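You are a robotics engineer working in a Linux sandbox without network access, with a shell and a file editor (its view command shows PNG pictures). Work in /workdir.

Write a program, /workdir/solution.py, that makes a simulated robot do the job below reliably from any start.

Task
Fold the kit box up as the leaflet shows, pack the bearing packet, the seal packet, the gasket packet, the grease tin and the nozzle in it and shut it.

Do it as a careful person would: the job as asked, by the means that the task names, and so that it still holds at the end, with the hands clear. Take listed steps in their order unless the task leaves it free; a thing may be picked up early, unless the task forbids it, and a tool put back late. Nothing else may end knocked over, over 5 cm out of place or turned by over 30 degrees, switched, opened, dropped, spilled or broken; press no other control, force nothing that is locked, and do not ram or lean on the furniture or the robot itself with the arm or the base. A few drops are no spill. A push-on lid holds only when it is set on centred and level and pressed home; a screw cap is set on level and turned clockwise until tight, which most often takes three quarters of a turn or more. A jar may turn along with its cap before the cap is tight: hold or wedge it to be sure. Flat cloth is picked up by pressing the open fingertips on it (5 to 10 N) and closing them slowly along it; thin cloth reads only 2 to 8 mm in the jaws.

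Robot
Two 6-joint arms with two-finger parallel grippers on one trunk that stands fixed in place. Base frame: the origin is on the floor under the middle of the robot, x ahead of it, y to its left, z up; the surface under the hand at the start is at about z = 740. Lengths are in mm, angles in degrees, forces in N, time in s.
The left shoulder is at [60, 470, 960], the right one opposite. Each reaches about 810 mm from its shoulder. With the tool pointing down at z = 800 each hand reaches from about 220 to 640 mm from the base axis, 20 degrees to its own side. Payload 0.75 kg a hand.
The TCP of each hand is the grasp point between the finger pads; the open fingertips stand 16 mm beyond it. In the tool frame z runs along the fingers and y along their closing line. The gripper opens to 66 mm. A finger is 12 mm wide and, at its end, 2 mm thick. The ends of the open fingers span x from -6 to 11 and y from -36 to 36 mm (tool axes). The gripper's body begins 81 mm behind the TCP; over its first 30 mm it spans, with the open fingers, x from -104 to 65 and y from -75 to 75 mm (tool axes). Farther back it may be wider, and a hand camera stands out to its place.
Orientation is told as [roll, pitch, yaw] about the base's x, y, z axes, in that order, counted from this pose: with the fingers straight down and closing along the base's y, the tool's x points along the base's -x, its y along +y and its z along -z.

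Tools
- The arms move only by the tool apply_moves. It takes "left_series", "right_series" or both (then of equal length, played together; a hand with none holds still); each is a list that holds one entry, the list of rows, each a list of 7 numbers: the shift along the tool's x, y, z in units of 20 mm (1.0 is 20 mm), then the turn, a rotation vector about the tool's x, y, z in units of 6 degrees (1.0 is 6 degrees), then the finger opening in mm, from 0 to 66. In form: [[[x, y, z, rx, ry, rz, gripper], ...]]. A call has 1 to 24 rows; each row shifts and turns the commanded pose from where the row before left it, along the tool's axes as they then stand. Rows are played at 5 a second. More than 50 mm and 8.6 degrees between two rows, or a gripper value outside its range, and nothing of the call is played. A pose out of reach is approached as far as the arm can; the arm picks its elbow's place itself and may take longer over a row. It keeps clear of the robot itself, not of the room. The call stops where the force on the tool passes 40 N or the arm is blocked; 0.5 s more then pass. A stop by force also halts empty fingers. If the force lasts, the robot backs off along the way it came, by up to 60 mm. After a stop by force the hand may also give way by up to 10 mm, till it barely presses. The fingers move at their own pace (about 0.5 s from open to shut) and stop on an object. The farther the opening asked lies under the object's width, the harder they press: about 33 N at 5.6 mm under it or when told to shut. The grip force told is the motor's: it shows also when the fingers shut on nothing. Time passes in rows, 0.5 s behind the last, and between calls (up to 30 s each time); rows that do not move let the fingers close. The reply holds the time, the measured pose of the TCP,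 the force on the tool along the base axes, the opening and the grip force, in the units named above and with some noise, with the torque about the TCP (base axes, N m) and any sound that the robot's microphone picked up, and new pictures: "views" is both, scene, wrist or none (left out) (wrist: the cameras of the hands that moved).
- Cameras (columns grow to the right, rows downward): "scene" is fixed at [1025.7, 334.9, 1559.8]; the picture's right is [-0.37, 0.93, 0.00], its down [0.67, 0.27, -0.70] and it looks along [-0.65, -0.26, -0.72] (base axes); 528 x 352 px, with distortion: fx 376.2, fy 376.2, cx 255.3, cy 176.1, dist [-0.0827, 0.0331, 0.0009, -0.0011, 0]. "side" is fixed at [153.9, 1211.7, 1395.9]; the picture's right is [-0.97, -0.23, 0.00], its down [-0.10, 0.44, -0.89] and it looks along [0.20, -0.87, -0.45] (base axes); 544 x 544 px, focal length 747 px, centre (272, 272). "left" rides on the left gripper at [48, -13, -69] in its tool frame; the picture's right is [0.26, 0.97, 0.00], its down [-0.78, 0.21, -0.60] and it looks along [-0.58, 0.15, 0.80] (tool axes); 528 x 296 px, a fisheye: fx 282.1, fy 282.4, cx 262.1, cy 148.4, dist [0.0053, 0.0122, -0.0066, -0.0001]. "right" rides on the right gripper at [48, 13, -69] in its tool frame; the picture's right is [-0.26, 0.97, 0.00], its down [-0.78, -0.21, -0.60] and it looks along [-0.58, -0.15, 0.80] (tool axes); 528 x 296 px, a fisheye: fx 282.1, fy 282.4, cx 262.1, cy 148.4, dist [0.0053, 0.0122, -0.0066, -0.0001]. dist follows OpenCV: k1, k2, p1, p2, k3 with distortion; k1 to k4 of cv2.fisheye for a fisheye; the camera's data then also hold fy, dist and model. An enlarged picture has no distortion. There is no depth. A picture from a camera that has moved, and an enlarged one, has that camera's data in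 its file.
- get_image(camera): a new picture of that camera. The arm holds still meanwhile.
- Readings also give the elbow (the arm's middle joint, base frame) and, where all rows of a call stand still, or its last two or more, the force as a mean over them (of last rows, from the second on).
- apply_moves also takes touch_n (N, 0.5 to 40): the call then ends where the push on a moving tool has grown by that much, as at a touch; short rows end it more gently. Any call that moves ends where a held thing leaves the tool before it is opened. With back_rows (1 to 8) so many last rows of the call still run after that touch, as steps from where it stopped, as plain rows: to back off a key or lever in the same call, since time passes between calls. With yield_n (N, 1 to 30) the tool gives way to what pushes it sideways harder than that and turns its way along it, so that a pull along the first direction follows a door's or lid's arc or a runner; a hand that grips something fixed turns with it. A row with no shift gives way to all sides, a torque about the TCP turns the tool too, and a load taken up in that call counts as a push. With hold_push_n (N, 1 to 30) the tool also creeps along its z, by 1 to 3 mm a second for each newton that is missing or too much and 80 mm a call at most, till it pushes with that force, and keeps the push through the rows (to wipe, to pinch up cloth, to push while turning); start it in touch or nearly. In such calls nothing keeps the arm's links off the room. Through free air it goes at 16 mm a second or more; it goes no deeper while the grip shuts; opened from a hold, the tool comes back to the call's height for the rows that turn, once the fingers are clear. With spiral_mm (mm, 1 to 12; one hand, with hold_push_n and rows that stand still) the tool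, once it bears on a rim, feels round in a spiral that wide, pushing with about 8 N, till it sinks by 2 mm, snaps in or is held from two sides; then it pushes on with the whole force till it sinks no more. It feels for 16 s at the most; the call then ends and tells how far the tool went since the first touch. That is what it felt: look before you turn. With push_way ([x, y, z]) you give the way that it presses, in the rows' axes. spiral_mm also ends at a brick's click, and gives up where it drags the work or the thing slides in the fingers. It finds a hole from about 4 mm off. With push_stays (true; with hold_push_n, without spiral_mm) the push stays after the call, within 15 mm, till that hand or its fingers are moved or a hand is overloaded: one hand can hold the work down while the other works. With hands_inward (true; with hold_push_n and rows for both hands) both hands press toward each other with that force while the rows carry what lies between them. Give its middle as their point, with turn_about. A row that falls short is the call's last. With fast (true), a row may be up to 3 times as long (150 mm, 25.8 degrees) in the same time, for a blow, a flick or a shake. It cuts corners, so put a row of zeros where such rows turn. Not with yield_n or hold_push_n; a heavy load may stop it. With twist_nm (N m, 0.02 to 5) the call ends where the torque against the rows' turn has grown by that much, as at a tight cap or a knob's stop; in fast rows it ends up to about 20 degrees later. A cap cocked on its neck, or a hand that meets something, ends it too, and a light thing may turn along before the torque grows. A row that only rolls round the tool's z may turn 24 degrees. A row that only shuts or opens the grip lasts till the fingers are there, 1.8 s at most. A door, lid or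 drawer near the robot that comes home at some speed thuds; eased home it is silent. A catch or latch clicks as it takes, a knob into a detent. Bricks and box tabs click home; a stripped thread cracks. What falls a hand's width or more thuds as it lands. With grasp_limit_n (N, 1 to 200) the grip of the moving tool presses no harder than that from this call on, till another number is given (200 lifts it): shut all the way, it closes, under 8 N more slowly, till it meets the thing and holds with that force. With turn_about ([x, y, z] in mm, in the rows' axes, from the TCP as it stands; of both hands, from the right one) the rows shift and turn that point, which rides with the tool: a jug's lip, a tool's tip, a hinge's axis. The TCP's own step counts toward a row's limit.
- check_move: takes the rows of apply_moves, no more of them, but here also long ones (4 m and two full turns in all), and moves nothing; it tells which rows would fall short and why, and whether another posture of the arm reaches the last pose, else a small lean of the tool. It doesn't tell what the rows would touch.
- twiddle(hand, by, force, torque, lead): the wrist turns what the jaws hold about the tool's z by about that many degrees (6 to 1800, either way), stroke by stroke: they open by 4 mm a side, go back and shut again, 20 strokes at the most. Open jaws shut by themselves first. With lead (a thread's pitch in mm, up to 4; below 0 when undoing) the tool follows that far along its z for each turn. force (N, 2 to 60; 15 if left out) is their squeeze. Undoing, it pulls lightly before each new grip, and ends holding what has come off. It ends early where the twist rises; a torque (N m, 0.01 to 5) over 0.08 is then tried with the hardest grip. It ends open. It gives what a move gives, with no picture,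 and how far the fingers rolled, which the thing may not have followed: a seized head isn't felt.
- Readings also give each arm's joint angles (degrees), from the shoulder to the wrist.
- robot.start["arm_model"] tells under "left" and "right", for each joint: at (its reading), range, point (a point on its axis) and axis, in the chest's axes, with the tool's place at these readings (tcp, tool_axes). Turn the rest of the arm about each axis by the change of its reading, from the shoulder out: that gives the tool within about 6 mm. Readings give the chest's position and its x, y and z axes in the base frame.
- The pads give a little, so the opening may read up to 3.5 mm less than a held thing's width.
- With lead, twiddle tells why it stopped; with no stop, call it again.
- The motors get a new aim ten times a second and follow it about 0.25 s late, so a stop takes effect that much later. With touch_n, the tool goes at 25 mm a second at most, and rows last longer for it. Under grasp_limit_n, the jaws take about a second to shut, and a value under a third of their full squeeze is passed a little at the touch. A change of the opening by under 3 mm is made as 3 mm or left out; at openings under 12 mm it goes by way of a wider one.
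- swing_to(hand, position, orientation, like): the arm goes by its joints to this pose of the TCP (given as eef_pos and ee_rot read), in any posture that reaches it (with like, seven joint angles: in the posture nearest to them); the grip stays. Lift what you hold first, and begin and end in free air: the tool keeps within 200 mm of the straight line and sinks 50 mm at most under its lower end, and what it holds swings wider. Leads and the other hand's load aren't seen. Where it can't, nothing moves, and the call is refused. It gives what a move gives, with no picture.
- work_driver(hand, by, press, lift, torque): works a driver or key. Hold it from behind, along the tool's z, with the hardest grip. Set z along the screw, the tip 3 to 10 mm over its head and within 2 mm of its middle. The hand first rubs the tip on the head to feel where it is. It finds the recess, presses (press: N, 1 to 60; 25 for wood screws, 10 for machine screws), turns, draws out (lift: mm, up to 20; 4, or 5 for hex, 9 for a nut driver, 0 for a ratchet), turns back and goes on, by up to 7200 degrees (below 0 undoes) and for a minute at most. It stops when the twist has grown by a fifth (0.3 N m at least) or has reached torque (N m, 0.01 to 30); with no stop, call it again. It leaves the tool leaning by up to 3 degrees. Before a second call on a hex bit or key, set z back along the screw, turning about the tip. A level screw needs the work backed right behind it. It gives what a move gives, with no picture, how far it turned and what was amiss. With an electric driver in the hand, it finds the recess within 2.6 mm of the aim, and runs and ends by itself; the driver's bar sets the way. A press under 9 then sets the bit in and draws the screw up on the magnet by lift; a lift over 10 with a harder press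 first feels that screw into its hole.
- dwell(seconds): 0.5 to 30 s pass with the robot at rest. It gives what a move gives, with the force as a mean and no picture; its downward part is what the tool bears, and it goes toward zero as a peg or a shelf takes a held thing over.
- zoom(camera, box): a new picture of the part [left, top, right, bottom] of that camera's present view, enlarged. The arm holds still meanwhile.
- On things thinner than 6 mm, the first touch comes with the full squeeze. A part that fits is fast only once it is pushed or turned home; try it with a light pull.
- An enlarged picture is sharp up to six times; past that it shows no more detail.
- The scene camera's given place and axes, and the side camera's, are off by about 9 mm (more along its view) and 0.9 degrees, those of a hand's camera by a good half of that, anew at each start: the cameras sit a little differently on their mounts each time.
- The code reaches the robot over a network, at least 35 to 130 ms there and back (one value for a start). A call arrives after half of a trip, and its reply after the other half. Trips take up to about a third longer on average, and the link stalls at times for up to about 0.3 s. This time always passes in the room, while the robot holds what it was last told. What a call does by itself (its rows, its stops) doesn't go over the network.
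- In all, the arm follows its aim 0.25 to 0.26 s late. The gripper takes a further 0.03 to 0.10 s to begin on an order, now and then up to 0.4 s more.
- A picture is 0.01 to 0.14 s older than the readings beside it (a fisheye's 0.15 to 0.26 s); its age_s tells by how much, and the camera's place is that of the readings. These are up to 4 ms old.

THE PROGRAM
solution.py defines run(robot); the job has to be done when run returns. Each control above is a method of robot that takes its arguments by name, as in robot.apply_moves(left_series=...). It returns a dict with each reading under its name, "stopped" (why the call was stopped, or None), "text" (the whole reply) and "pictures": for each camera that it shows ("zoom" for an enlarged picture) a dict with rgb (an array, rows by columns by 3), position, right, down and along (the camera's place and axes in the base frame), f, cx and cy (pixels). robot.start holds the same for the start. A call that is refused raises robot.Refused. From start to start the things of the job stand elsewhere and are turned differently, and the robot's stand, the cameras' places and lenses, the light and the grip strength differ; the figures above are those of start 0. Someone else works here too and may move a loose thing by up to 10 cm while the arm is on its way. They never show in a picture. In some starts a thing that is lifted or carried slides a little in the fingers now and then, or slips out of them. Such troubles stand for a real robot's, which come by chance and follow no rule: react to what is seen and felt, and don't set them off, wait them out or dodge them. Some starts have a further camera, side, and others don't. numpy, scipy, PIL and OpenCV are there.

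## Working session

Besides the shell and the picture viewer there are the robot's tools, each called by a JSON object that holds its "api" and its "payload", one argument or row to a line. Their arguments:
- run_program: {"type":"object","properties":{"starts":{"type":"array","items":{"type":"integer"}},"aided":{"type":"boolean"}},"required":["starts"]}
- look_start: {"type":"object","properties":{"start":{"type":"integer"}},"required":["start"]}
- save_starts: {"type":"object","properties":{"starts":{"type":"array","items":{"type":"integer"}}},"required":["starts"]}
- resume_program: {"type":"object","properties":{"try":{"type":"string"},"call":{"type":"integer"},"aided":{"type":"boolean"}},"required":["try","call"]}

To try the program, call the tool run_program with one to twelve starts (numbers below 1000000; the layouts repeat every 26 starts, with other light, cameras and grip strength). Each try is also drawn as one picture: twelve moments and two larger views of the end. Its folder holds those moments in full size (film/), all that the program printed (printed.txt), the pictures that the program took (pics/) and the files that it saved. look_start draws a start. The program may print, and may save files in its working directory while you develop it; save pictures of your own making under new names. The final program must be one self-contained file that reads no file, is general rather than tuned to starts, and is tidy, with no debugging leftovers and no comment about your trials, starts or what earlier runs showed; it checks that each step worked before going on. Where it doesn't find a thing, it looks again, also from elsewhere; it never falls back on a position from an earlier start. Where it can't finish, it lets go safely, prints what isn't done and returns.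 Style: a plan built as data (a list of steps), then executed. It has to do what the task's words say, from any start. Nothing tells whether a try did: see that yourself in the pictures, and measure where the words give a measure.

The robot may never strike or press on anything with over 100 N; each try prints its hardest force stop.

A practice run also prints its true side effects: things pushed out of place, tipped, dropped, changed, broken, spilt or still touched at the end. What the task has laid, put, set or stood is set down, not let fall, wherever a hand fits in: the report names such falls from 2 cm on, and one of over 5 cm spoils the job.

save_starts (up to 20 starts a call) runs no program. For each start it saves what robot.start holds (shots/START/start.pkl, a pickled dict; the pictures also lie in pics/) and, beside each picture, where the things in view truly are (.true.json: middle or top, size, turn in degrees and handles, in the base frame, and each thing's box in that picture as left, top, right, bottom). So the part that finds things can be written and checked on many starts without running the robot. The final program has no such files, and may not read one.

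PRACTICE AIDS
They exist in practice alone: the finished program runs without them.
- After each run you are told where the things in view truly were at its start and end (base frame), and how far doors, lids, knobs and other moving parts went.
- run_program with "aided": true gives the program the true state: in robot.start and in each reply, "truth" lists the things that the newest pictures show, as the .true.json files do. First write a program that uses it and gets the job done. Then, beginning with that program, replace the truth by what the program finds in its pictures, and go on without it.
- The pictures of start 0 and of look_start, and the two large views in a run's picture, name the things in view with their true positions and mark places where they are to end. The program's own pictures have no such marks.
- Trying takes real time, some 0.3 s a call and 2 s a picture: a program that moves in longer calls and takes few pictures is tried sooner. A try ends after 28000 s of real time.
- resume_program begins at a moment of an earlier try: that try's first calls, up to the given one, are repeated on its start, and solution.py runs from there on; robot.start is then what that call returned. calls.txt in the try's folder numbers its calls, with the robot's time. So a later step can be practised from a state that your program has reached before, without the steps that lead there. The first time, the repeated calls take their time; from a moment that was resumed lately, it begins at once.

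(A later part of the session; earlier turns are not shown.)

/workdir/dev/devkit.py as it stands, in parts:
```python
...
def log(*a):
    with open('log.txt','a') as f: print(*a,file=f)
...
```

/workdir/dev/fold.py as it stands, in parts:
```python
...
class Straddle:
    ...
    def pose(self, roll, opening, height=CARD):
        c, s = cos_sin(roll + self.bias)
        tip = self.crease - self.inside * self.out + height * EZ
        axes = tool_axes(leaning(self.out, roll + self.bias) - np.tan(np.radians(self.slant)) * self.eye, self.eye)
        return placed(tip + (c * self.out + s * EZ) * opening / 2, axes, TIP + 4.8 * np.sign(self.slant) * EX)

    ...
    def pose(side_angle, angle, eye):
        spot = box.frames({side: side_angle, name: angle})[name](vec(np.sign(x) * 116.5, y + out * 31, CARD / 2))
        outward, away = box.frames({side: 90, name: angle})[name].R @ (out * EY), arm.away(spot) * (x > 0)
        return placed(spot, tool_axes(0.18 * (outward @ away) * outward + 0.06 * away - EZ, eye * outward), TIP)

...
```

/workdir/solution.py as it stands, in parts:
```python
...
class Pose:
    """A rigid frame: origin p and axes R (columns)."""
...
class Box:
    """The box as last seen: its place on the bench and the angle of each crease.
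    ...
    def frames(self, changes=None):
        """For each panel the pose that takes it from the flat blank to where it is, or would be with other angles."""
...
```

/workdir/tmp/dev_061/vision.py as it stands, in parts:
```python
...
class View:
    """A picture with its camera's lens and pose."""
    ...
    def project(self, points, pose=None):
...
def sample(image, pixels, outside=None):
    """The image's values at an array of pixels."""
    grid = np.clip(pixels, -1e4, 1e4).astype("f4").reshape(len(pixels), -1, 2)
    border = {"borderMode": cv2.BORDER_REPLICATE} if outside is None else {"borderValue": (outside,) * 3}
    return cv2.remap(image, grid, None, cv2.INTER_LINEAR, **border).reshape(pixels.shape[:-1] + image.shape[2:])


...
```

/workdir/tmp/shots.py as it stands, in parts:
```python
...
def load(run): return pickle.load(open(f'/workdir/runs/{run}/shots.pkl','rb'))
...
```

```bash
cd /workdir; cp -r dev tmp/dev_062; cat > tmp/lg.sh <<'EOF'
#!/bin/bash
# lg.sh run_start from to [drop-regex of angle names] : compact log
sed -n "/^== $2 /,/^== $3 /p" /workdir/runs/$1/log.txt | grep -v "slide miss" | sed -E "s/ (${4:-FBE|NBE})=[-0-9\/!na]*//g; s/ e \[[^]]*\]//; s/hand out of reach, approached as far as the arm can//; s/: the force on the tool passed its limit at//; s/\(the readings.*//; s/; the commanded pose.*//; s/fold the wall top and the inner wall down till the tabs click/lock/; s/\[ +/[/g; s/ +/ /g" | cut -c1-${W:-160}
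EOF
chmod +x tmp/lg.sh; for s in 1 10 17 24 7; do echo "#### $s"; tmp/lg.sh 062_start$s 13 15 'FBE|NBE|NFE|NS' | sed -E 's/\[-?[0-9]{3} -?[0-9]+ -?[0-9]+\] //; s/ [lr] \[-?[0-9]+ -1[0-9][0-9] [0-9]+\].*//' | awk '/ ~ grip/{next} {print}' | awk '/pressed/{n++; if(n>3) next} !/pressed/{n=0} {print}' | head -24; done
```

```text
#### 1
== 13 @574 1060s fold the front wall up
592 ~ raised FFE=88 FW=84 IW=34 WT=8 | l [4 72 73] e[3 -1 2] w2.2 g20.8
602 look l 0.86 FW=39/40 IW=64/64
== 14 @603 1122s lock
611 ~ stood BW=4 FFE=88 FS=79 FW=76 IW=64 WT=8 | l [45 65 66] e[0 -1 -2] w66.1 g0.8
612 ~ stood BW=4 FFE=88 FS=79 FW=76 IW=64 WT=8 | l [45 65 66] e[0 -1 -2] w66.1 g0.8
615 ~ [83 14 102 42] FFE=103 FS=83 FW=91 IW=90 WT=12 | l [42 66 48] e[-1 -8 3] w30.8 g0.0
617 ~ [86 16 122 36] FFE=91 FS=82 FW=91 IW=106 WT=12 | l [43 69 44] e[-1 -6 7] w26.9 g7.7
619 ~ [90 20 132 27] FFE=91 FS=83 FW=91 IW=110 WT=12 | l [42 70 43] e[0 -5 14] w22.1 g10.8
624 ~ squeezed FFE=90 FS=86 FW=90 IW=123 WT=19 | l [43 74 41] e[2 -7 23] w14.8 g19.0
627 ~ squeezed FFE=90 FS=87 FW=91 IW=125 WT=47 | l [42 76 27] e[1 -5 9] w10.6 g33.2
630 ~ squeezed FFE=90 FS=88 FW=91 IW=122 WT=57 | l [42 78 23] e[0 -3 5] w7.8 g33.0
636 look r 0.9 
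 !! 646 heard: click, click
647 ~ pressed 79.0 FFE=90 FS=89 FW=90 IW=101 WT=80 | l [42 78 16] e[1 -1 -2] w9.2 g4.6 r [-66 78 54] e[2 -3 3] w0.0 g16.7
660 look l 0.86 FW=92/89 WT=87/83 IW=106/96! FS=90/89 FFE=90/90
== 15 @661 1248s crease the lid flap
#### 10
== 13 @543 986s fold the front wall up
562 ~ raised FFE=88 FW=82 IW=36 WT=8 | l [2 72 76] e[3 2 5] w2.2 g20.3
572 look l 0.92 FW=37/37 IW=65/65
== 14 @573 1047s lock
584 ~ stood FFE=88 FS=78 FW=80 IW=66 WT=8 | l [44 66 69] e[-1 1 1] w66.0 g0.4
585 ~ stood FFE=88 FS=78 FW=80 IW=66 WT=8 | l [44 66 69] e[-1 1 1] w66.0 g0.4
588 ~ [83 14 102 42] FFE=97 FS=81 FW=91 IW=89 WT=11 | l [42 66 50] e[-3 -6 5] w31.5 g0.8
590 ~ [86 16 122 36] FFE=95 FS=82 FW=91 IW=98 WT=10 | l [42 66 49] e[-3 -6 12] w29.2 g8.9
592 ~ [90 20 132 27] FFE=95 FS=83 FW=91 IW=99 WT=10 | l [43 70 50] e[-2 -3 21] w22.1 g5.9
597 ~ squeezed FFE=90 FS=84 FW=91 IW=120 WT=10 | l [43 75 49] e[0 -4 31] w11.6 g20.0
600 ~ squeezed FFE=90 FS=85 FW=91 IW=123 WT=11 | l [43 75 49] e[0 -3 31] w10.8 g19.7
603 ~ squeezed FFE=91 FS=84 FW=91 IW=119 WT=12 | l [44 75 49] e[1 -4 31] w11.7 g19.6
606 ~ squeezed FFE=91 FS=84 FW=91 IW=120 WT=12 | l [44 75 49] e[1 -4 31] w11.4 g20.1
614 look r 0.92 WT=59/12! IW=121/128!
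625 ~ pressed 79.0 FFE=93 FS=84 FW=91 IW=103 WT=22 | l [43 74 49] e[6 -8 31] w15.2 g2.8 r [-71 73 55] e[2 -1 4] w0.0 g1.0
632 ~ pressed 79.0 FFE=92 FS=84 FW=91 IW=105 WT=22 | l [42 76 50] e[5 -7 32] w14.0 g0.0 r [-71 74 55] e[2 -1 4] w0.0 g0.6
639 ~ pressed 79.0 FFE=92 FS=84 FW=91 IW=104 WT=23 | l [42 76 50] e[5 -7 32] w14.0 g0.0 r [-71 74 55] e[2 -2 4] w0.0 g0.7
TROUBLE 681 lock - the tabs haven't clicked []
690 look l 0.78 FW=56/54 WT=87/42! IW=116/76! FS=90/88 FFE=90/86
705 look l 0.92 WT=87/42! IW=27/76!
716 ~ raised FFE=86 FW=53 IW=77 WT=42 | l [-5 63 72] e[-5 -5 7] w0.0 g15.5
726 look l 0.93 FW=51/53 WT=87/42! IW=29/77!
737 ~ stood FFE=93 FS=86 FW=79 IW=74 WT=41 | l [43 65 66] e[-3 -1 3] w66.0 g0.0
738 ~ stood FFE=93 FS=86 FW=79 IW=74 WT=41 | l [43 65 66] e[-3 -1 3] w66.0 g0.0
#### 17
== 13 @492 966s fold the front wall up
512 ~ raised FFE=88 FW=85 IW=33 WT=8 | r [6 72 74] e[3 1 3] w2.2 g20.8
522 look r 0.82 FW=39/40 IW=63/62
== 14 @523 1028s lock
531 ~ stood FFE=87 FS=78 FW=82 IW=63 WT=8 | r [46 67 69] e[0 1 1] w65.8 g0.2
532 ~ stood FFE=87 FS=78 FW=82 IW=63 WT=8 | r [46 67 69] e[0 1 1] w65.8 g0.2
535 ~ [83 14 102 42] FFE=97 FS=81 FW=91 IW=91 WT=10 | r [43 67 48] e[-3 -6 3] w31.8 g2.7
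537 ~ [86 16 122 36] FFE=91 FS=83 FW=91 IW=108 WT=15 | r [43 70 43] e[-2 -3 6] w25.9 g4.6
539 ~ [90 20 132 27] FFE=91 FS=83 FW=91 IW=112 WT=14 | r [43 72 43] e[-2 -2 14] w21.1 g12.9
544 ~ squeezed FFE=90 FS=86 FW=90 IW=126 WT=19 | r [45 75 41] e[1 -4 23] w13.6 g20.4
547 ~ squeezed FFE=90 FS=87 FW=90 IW=125 WT=44 | r [45 77 29] e[1 -3 11] w11.5 g32.0
550 ~ squeezed FFE=90 FS=88 FW=91 IW=124 WT=51 | r [44 78 29] e[1 -2 11] w9.0 g32.7
558 look l 0.7 WIDE
569 ~ pressed 79.0 FFE=90 FS=88 FW=90 IW=107 WT=73 | r [44 78 17] e[2 -1 -1] w9.1 g5.4 l [-67 75 51] e[2 -3 0] w0.0 g21.5
 !! 572 heard: click, click
582 look r 0.77 FW=92/90 WT=87/81! IW=106/98! FS=90/89 FFE=90/90
== 15 @583 1164s crease the lid flap
#### 24
== 13 @525 943s fold the front wall up
540 ~ raised FFE=88 FW=83 IW=36 WT=8 | l [1 71 76] e[-1 0 4] w2.2 g25.0
550 look l 0.9 FW=36/37 IW=65/65
== 14 @551 1002s lock
562 ~ stood FFE=87 FS=80 FW=77 IW=66 WT=8 | l [43 69 70] e[-3 2 3] w66.1 g0.0
564 ~ stood FFE=87 FS=80 FW=78 IW=66 WT=8 | l [43 68 70] e[-3 1 3] w66.1 g0.0
567 ~ [83 14 102 42] FFE=90 FS=83 FW=85 IW=100 WT=11 | l [40 71 46] e[-5 -4 2] w31.3 g1.8
569 ~ [86 16 122 36] FFE=91 FS=83 FW=91 IW=110 WT=14 | l [40 70 41] e[-5 -5 5] w26.3 g7.0
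571 ~ [90 20 132 27] FFE=91 FS=84 FW=91 IW=114 WT=13 | l [40 71 41] e[-6 -4 12] w21.4 g10.5
576 ~ squeezed FFE=90 FS=86 FW=90 IW=127 WT=22 | l [41 74 38] e[-5 -6 20] w14.4 g17.4
579 ~ squeezed FFE=90 FS=87 FW=90 IW=126 WT=37 | l [41 75 31] e[-4 -5 13] w13.1 g24.9
582 ~ squeezed FFE=90 FS=88 FW=91 IW=126 WT=43 | l [41 76 31] e[-5 -4 13] w11.3 g25.1
585 ~ squeezed FFE=90 FS=88 FW=91 IW=126 WT=42 | l [41 76 31] e[-5 -4 13] w11.2 g25.2
593 look r 0.93 WT=59/51!
604 ~ pressed 79.0 FFE=90 FS=88 FW=90 IW=109 WT=69 | l [41 78 28] e[1 0 10] w9.7 g3.4 r [-68 77 51] e[1 -4 0] w0.0 g1.3
611 ~ pressed 79.0 FFE=90 FS=88 FW=89 IW=94 WT=76 | l [40 77 28] e[0 -1 10] w14.0 g0.9 r [-68 78 51] e[1 -3 0] w0.0 g1.4
618 ~ pressed 79.0 FFE=90 FS=88 FW=89 IW=95 WT=75 | l [40 77 28] e[0 -1 10] w13.7 g0.3 r [-69 78 50] e[1 -3 -1] w0.0 g1.5
TROUBLE 660 lock - the tabs haven't clicked []
669 look l 0.83 FW=56/54 WT=87/41! IW=129/77! FS=90/87 FFE=90/86
687 look l 0.91 WT=87/41! IW=28/77!
699 ~ raised FFE=85 FW=53 IW=77 WT=41 | l [-6 66 73] e[-6 -2 8] w0.0 g7.4
709 look l 0.92 FW=50/53 WT=87/41! IW=30/77!
718 ~ stood FFE=89 FS=84 FW=82 IW=74 WT=41 | l [42 63 68] e[-4 -2 5] w66.1 g0.1
720 ~ stood FFE=89 FS=84 FW=83 IW=74 WT=41 | l [42 62 69] e[-4 -3 5] w66.1 g0.0
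#### 7
== 13 @616 1091s fold the front wall up
633 ~ raised FFE=87 FW=80 IW=40 WT=8 | l [3 74 76] e[5 4 5] w2.5 g16.9
643 look l 0.79 FW=34/34 IW=68/68
== 14 @644 1148s lock
652 ~ stood BW=5 FFE=87 FS=76 FW=70 IW=68 WT=8 | l [45 68 68] e[-2 2 1] w66.0 g0.1
654 ~ stood BW=5 FFE=87 FS=76 FW=71 IW=68 WT=8 | l [44 67 68] e[-2 1 1] w66.0 g0.1
657 ~ [83 14 102 42] FFE=100 FS=80 FW=92 IW=84 WT=10 | l [43 66 51] e[-3 -7 7] w30.4 g0.1
659 ~ [86 16 122 36] FFE=100 FS=81 FW=92 IW=88 WT=11 | l [44 66 52] e[-2 -9 15] w28.8 g13.5
661 ~ [90 20 132 27] FFE=100 FS=82 FW=92 IW=90 WT=11 | l [43 68 51] e[-2 -6 22] w22.5 g11.2
 !! 662 stopped in row 6 (left hand) 40 N 
TROUBLE 662 lock - stopped in row 6 (left hand) 40 N 
675 look l 0.78 FW=54/52 WT=14/11 IW=81/86 FS=75/80 FFE=89/86
687 ~ raised FFE=86 FW=50 IW=86 WT=11 | l [-9 61 71] e[-4 -7 0] w0.0 g2.5
697 look l 0.78 FW=37/38 IW=78/82
705 ~ stood FFE=88 FS=80 FW=83 IW=82 WT=8 | l [45 61 64] e[-1 -1 1] w66.0 g0.1
706 ~ stood FFE=88 FS=80 FW=83 IW=82 WT=8 | l [45 61 64] e[-1 -1 1] w66.0 g0.1
709 ~ [83 14 102 42] FFE=92 FS=82 FW=89 IW=98 WT=11 | l [42 69 46] e[-2 -5 1] w30.1 g0.3
711 ~ [86 16 122 36] FFE=91 FS=83 FW=91 IW=110 WT=16 | l [41 69 40] e[-3 -6 4] w26.9 g7.1
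713 ~ [90 20 132 27] FFE=91 FS=84 FW=91 IW=115 WT=15 | l [42 72 41] e[-2 -4 12] w20.7 g8.8
718 ~ squeezed FFE=90 FS=87 FW=90 IW=127 WT=26 | l [43 75 38] e[1 -6 20] w13.6 g20.3
721 ~ squeezed FFE=90 FS=87 FW=91 IW=126 WT=45 | l [43 76 30] e[0 -5 12] w11.0 g29.8
724 ~ squeezed FFE=90 FS=88 FW=91 IW=124 WT=53 | l [43 77 29] e[-1 -4 11] w8.5 g30.1
730 look r 0.88 
741 ~ pressed 79.0 FFE=90 FS=89 FW=90 IW=101 WT=80 | l [42 78 17] e[2 -1 -1] w9.4 g4.4 r [-71 78 51] e[-1 -1 0] w0.0 g23.3
```

```bash
cd /workdir; echo "#### 10"; tmp/lg.sh 062_start10 18 19 'FBE|NBE|NFE|NS|FFE|FS|FW|WT|IW' | sed -E 's/ w0.0 g[0-9.]*//g'; tmp/lg.sh 062_start10 24 25 'FBE|NBE|NFE|NS|FFE|FS|FW|WT|IW'| sed -E 's/ w0.0 g[0-9.]*//g'; for s in 1 17 24 7; do echo "#### $s"; tmp/lg.sh 062_start$s 24 99 'FBE|NBE|NFE|NS|FFE|FS|FW|WT|IW' | grep -v "tucked\|entered\|half\|eased\|^==" | sed -E 's/ w0.0 g[0-9.]*//g; s/\[-?[0-9]{3} -?[0-9]+ -?[0-9]+\] //; s/\|.*//' | tr '\n' ';'; echo; done
```

```text
#### 10
== 18 @953 1719s fold the back wall up
973 look r [399 0 -2] 0.97 
 pinch 2.3 12.5
986 ~ lifted [399 4 -4] LID=-36 FL=89 Nw=89 | l [49 28 5] e[5 3 2] r [-80 -133 135] e[-2 -8 -5] w2.3 g12.8
994 look r [400 4 -3] 0.96 BW=29/30 LID=-12/nan
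999 ~ broken [400 2 -2] LID=29 FL=89 Nw=88 | l [48 28 5] e[5 3 2] r [-28 -19 162] e[-2 5 1]
1008 look r [400 4 -3] 0.95 BW=37/39 LID=7/5
== 19 @1009 1838s pack the bearing packet
== 24 @1159 2025s shut the lid
1169 ~ half [400 2 -2] Fw=92 LID=54 FL=89 Nw=88 | l [22 74 52] e[1 -4 1] r [-23 19 122] e[2 -1 0]
1173 ~ tucked [400 4 -2] Fw=92 LID=68 FL=116 Nw=88 | l [25 62 79] e[5 3 0] r [-22 33 95] e[3 0 1]
1175 ~ entered [400 4 -2] LID=78 FL=111 Nw=88 | l [22 67 59] e[2 1 -1] r [-22 40 75] e[3 0 3]
1179 ~ home [400 4 -2] LID=92 FL=89 Nw=88 | l [20 120 93] e[-1 1 1] r [-24 42 45] e[1 -1 -5]
1187 look l [401 4 -2] 0.78 BW=100/50! LID=79/52!
== 25 @1188 2087s take the hands clear
#### 1
1060 ~ home LID=93 FL=87 Nw=88 ;1068 look l 0.9 BW=87/89 LID=92/93 FL=81/87!;1075 ~ LT 125 8 -4 Fw=92 LID=94 FL=86 Nw=88 ;1081 ~ LT free Fw=92 LID=94 FL=86 Nw=88 ;1086 ~ LT 125 22 0 Fw=92 LID=94 FL=86 Nw=88 ;1092 ~ LT free Fw=92 LID=95 FL=85 Nw=88 ;1097 ~ LT 140 14 0 Fw=92 LID=93 FL=87 Nw=88 ;1103 ~ LT free Fw=92 LID=95 FL=85 Nw=88 ;1108 ~ LT 125 8 3 Fw=92 LID=93 FL=87 Nw=88 ;1114 ~ LT free Fw=92 LID=93 FL=86 Nw=88 ;END @1116 1943s cpu 82;
#### 17
1048 ~ home LID=92 FL=88 Nw=88 ;1056 look r 0.78 BW=90/90 LID=82/92!;TROUBLE 1056 shut the lid - the lid isn't shut [];1065 look r 0.79 WIDE LID=86/92!;1072 ~ LT 125 8 -4 Fw=88 LID=93 FL=87 Nw=88 ;1078 ~ LT free Fw=88 LID=93 FL=87 Nw=88 ;1083 ~ LT 125 22 0 Fw=88 LID=94 FL=86 Nw=88 ;1089 ~ LT free Fw=88 LID=94 FL=85 Nw=88 ;1094 ~ LT 140 14 0 Fw=88 LID=95 FL=85 Nw=88 ;1100 ~ LT free Fw=88 LID=95 FL=85 Nw=88 ;1105 ~ LT 125 8 3 Fw=88 LID=95 FL=85 Nw=88 ;1111 ~ LT free Fw=88 LID=95 FL=85 Nw=88 ;END @1113 1995s cpu 112;
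#### 24
1085 ~ home LID=92 FL=88 Nw=88 ;1093 look l 0.98 BW=88/90 LID=91/92;1100 ~ LT 125 8 -4 LID=93 FL=87 Nw=88 ;1106 ~ LT free LID=93 FL=87 Nw=88 ;1111 ~ LT 125 22 0 LID=93 FL=87 Nw=88 ;1117 ~ LT free LID=94 FL=86 Nw=88 ;1122 ~ LT 140 14 0 LID=94 FL=86 Nw=88 ;1128 ~ LT free LID=94 FL=86 Nw=88 ;1133 ~ LT 125 8 3 LID=92 FL=88 Nw=88 ;1139 ~ LT free LID=92 FL=87 Nw=88 ;END @1141 2002s cpu 83;
#### 7
1221 ~ home Fw=88 LID=92 FL=88 Nw=89 ;1229 look l 0.8 BW=85/86 LID=86/84 FL=84/91!;TROUBLE 1229 shut the lid - the lid isn't shut [];1236 look l 0.79 FL=84/91!;1240 ~ home Fw=88 LID=94 FL=86 Nw=89 ;1248 look l 0.74 BW=86/87 LID=86/89;TROUBLE 1248 shut the lid - the lid isn't shut [];1255 look l 0.77 ;1259 ~ home Fw=88 LID=94 FL=86 Nw=89 ;1267 look l 0.79 BW=85/87 LID=94/94;1274 ~ LT 125 8 -4 BW=87 Fw=88 LID=95 FL=85 Nw=89 ;1280 ~ LT free BW=88 Fw=88 LID=95 FL=85 Nw=89 ;1285 ~ LT 125 22 0 Fw=88 LID=95 FL=85 Nw=89 ;1291 ~ LT free Fw=88 LID=95 FL=85 Nw=89 ;1296 ~ LT 140 14 0 Fw=88 LID=95 FL=85 Nw=89 ;1302 ~ LT free Fw=88 LID=95 FL=85 Nw=89 ;1307 ~ LT 125 8 3 Fw=88 LID=94 FL=86 Nw=89 ;1313 ~ LT free BW=87 Fw=88 LID=94 FL=86 Nw=89 ;END @1315 2266s cpu 129;
```

```bash
cd /workdir; sed -n 1,40p dev/vision.py; cat > tmp/t3.py <<'EOF'
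import sys,pickle,importlib.util,numpy as np,cv2,os
os.chdir('/tmp/dry')
sp=importlib.util.spec_from_file_location('S','/workdir/solution.py');S=importlib.util.module_from_spec(sp);sp.loader.exec_module(S)
def gapfit(box,views):
    xs,ys=np.meshgrid(np.arange(-62,63.),np.arange(-268,-143.))
    greys=[v.rgb.mean(2).astype('f4') for v in views];out=[];ims=[]
    for gap in np.arange(-6,16.):
        pts=box.frames({'back wall':88,'lid':92-gap})['lid'](np.dstack([xs,ys,xs*0]))
        a,b=[S.sample(g,v.project(pts),0) for g,v in zip(greys,views)];ims.append(np.hstack([a,b]))
        a,b=[cv2.GaussianBlur(i,(0,0),1.5)-cv2.GaussianBlur(i,(0,0),5) for i in (a,b)]
        out.append((np.corrcoef(a.ravel(),b.ravel())[0,1],gap))
    k=int(np.argmax([o[0] for o in out]));return out[k],ims[k]
tiles=[]
for r in sys.argv[1:]:
    sh=pickle.load(open(f'/workdir/runs/{r}/shots.pkl','rb'))
    for i,e in enumerate(sh):
        if e[0]=='look' and (e[5][0].get('lid')==91 or e[4]['lid']>70):
            pics=sh[i-e[2]:i][:2];views=[S.View(dict(p[2],rgb=cv2.imdecode(p[3],1)),S.Pose(*p[4])) for p in pics];kn=pics[-1][5]
            (c,g),im=gapfit(S.Box(e[3],e[4]),views);tiles.append(im)
            print(r,e[1],'ncc %.2f gap %d'%(c,g),'true %.1f'%(180-kn['kit box back wall']['now']-kn['kit box lid']['now']))
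while len(tiles)%4: tiles.append(tiles[0]*0)
cv2.imwrite('/workdir/tmp/m.png',np.vstack([np.hstack(tiles[i:i+4]) for i in range(0,len(tiles),4)]))
EOF
python3 tmp/t3.py 061_start{0,2,5,10,15} 062_start{1,10,17,24,7}
```

```text
# ---------------------------------------------------------------- cameras

class View:
    """A picture with its camera's lens and pose."""

    def __init__(self, picture, pose=None):
        self.rgb = picture["rgb"]
        self.lens = {key: picture.get(key) for key in ("f", "fy", "cx", "cy", "dist", "model")}
        self.pose = pose or Pose(picture["position"], np.column_stack([picture[k] for k in ("right", "down", "along")]))

    def project(self, points, pose=None):
        pose, lens = pose or self.pose, self.lens
        x, y, z = np.moveaxis((points - pose.p) @ pose.R, -1, 0)
        k = lens["dist"]
        if lens["model"] == "fisheye":
            radius = np.hypot(x, y) + 1e-9
            angle = np.minimum(np.arctan2(radius, z), 1.6)
            scale = angle * (1 + k[0] * angle**2 + k[1] * angle**4 + k[2] * angle**6 + k[3] * angle**8) / radius
            x, y = x * scale, y * scale
        else:
            x, y = x / np.maximum(z, 1), y / np.maximum(z, 1)
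            if k is not None:
                r2 = np.minimum(x * x + y * y, 2)
                scale = 1 + k[0] * r2 + k[1] * r2**2 + k[4] * r2**3
                x, y = (x * scale + 2 * k[2] * x * y + k[3] * (r2 + 2 * x * x),
                        y * scale + k[2] * (r2 + 2 * y * y) + 2 * k[3] * x * y)
        return np.stack([lens["cx"] + lens["f"] * x, lens["cy"] + (lens["fy"] or lens["f"]) * y], -1)


def sample(image, pixels, outside=None):
    """The image's values at an array of pixels."""
    grid = np.clip(pixels, -1e4, 1e4).astype("f4").reshape(len(pixels), -1, 2)
    border = {"borderMode": cv2.BORDER_REPLICATE} if outside is None else {"borderValue": (outside,) * 3}
    return cv2.remap(image, grid, None, cv2.INTER_LINEAR, **border).reshape(pixels.shape[:-1] + image.shape[2:])


def peaks(response, offsets, reach):
    """For each row of edge responses the offset and the height of its best peak, near ones preferred."""
061_start0 1213 ncc 0.63 gap -3 true -2.5
061_start2 1107 ncc 0.75 gap -2 true -2.4
061_start5 1106 ncc 0.59 gap 3 true 4.0
061_start5 1113 ncc 0.24 gap 4 true 4.0
061_start5 1125 ncc 0.46 gap 2 true 3.1
061_start10 1085 ncc 0.70 gap 3 true 2.2
061_start15 1159 ncc 0.81 gap 1 true 2.3
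062_start1 1068 ncc 0.71 gap -3 true -2.5
062_start10 1187 ncc 0.05 gap 12 true 78.6
062_start17 1056 ncc 0.79 gap -2 true -2.5
062_start17 1065 ncc 0.37 gap -2 true -2.5
062_start24 1093 ncc 0.58 gap -3 true -2.5
062_start7 1229 ncc 0.81 gap 10 true 9.3
062_start7 1236 ncc 0.36 gap 9 true 9.3
062_start7 1248 ncc 0.34 gap 2 true 3.6
062_start7 1255 ncc 0.48 gap 4 true 3.6
062_start7 1267 ncc 0.37 gap -3 true -1.2[ WARN:0@1.792] global loadsave.cpp:1063 imwrite_ Unsupported depth image for selected encoder is fallbacked to CV_8U.
```

View /workdir/tmp/m.png

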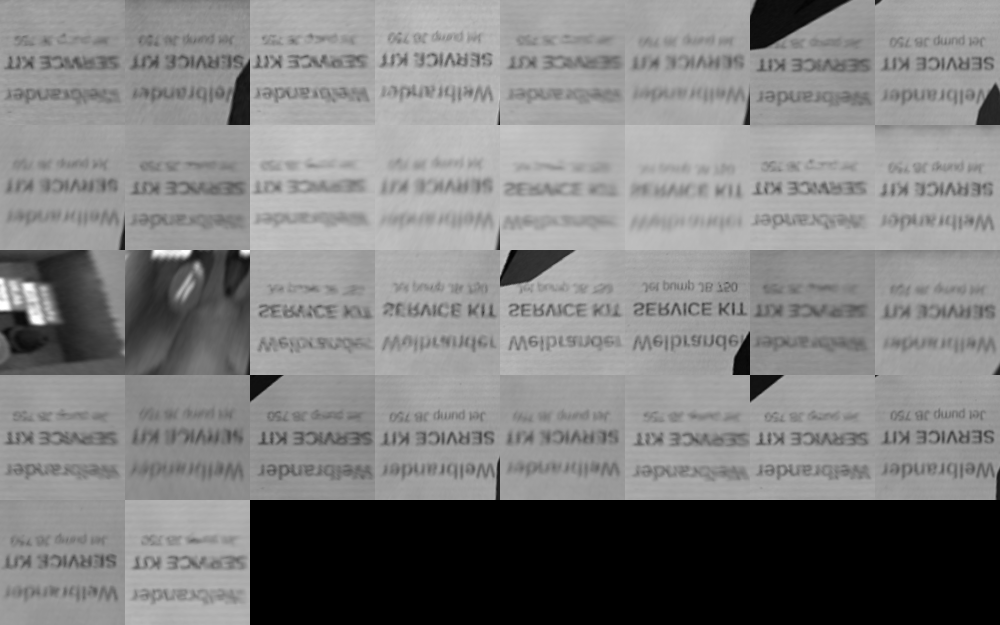

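```bash
cd /workdir; sed -n '/^def scan/,$p' dev/track.py | head -90; grep -n "^def \|^class " dev/track.py
```

```text
def scan_creases(box, sights, poses, names, gain=0.0):
    """Set one crease, or two that follow each other, to the angles that the pictures bear out best, if that gains enough."""
    if len(names) == 1:
        tries, slack = np.arange(-24 if "ear" in names[0] else -2, 125, 2.0)[:, None], 1
    else:
        tries, slack = np.array(np.meshgrid(*[box.angles[name] + np.arange(-32, 33, 4.0) for name in names])).reshape(2, -1).T, 2
    scores = [agreement(Box(box.place, {**box.angles, **dict(zip(names, angles))}), sights, poses, carried_panels(names[0]), slack).sum()
              for angles in tries]
    if max(scores) > agreement(box, sights, poses, carried_panels(names[0]), slack).sum() + gain:
        box.angles.update(zip(names, tries[np.argmax(scores)]))


def track_box(box, sights, loose, worked, reach, swing):
    """The box in new pictures and the share of its edges that is found. Only the 'loose' creases may have moved, most of all
    the groups of them in 'worked'."""
    box, handled = find_box(box, sights, reach, swing), sum(worked, ())
    box, poses = fit_box(box, sights, {}, (10, 6, 3))
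    for names in worked:
        scan_creases(box, sights, poses, names)
    for name in loose:
        found = agreement(box, sights, poses, [name])
        if len(found) > 15 and np.mean(found > 0) < 0.45 and name not in handled:
            scan_creases(box, sights, poses, (name,), 12)
    box, poses = fit_box(box, sights, {name: 5 for name in handled}, (6, 3))
    for names in worked:
        scan_creases(box, sights, poses, names, 2)
    box, poses = fit_box(box, sights, {name: 6 if name in handled else 1.5 if box.angles[name] > 4 else 0.3 for name in loose}, (4, 3, 2))
    box.poses = poses  # dev
    return box, np.mean(agreement(box, sights, poses, PANELS) > 0)
5:def blank_map():
16:def panel_at(points):
21:def panel_edges():
39:def stacked(box):
44:def carried_by(frames, panels, points, as_ways=False):
48:def first_card(frames, eye, points):
60:class Sight(View):
109:def find_box(box, sights, reach, swing):
134:def fit_box(box, sights, doubts, reaches):
165:def carried_panels(name):
169:def agreement(box, sights, poses, names, slack=1):
175:def scan_creases(box, sights, poses, names, gain=0.0):
187:def track_box(box, sights, loose, worked, reach, swing):
```

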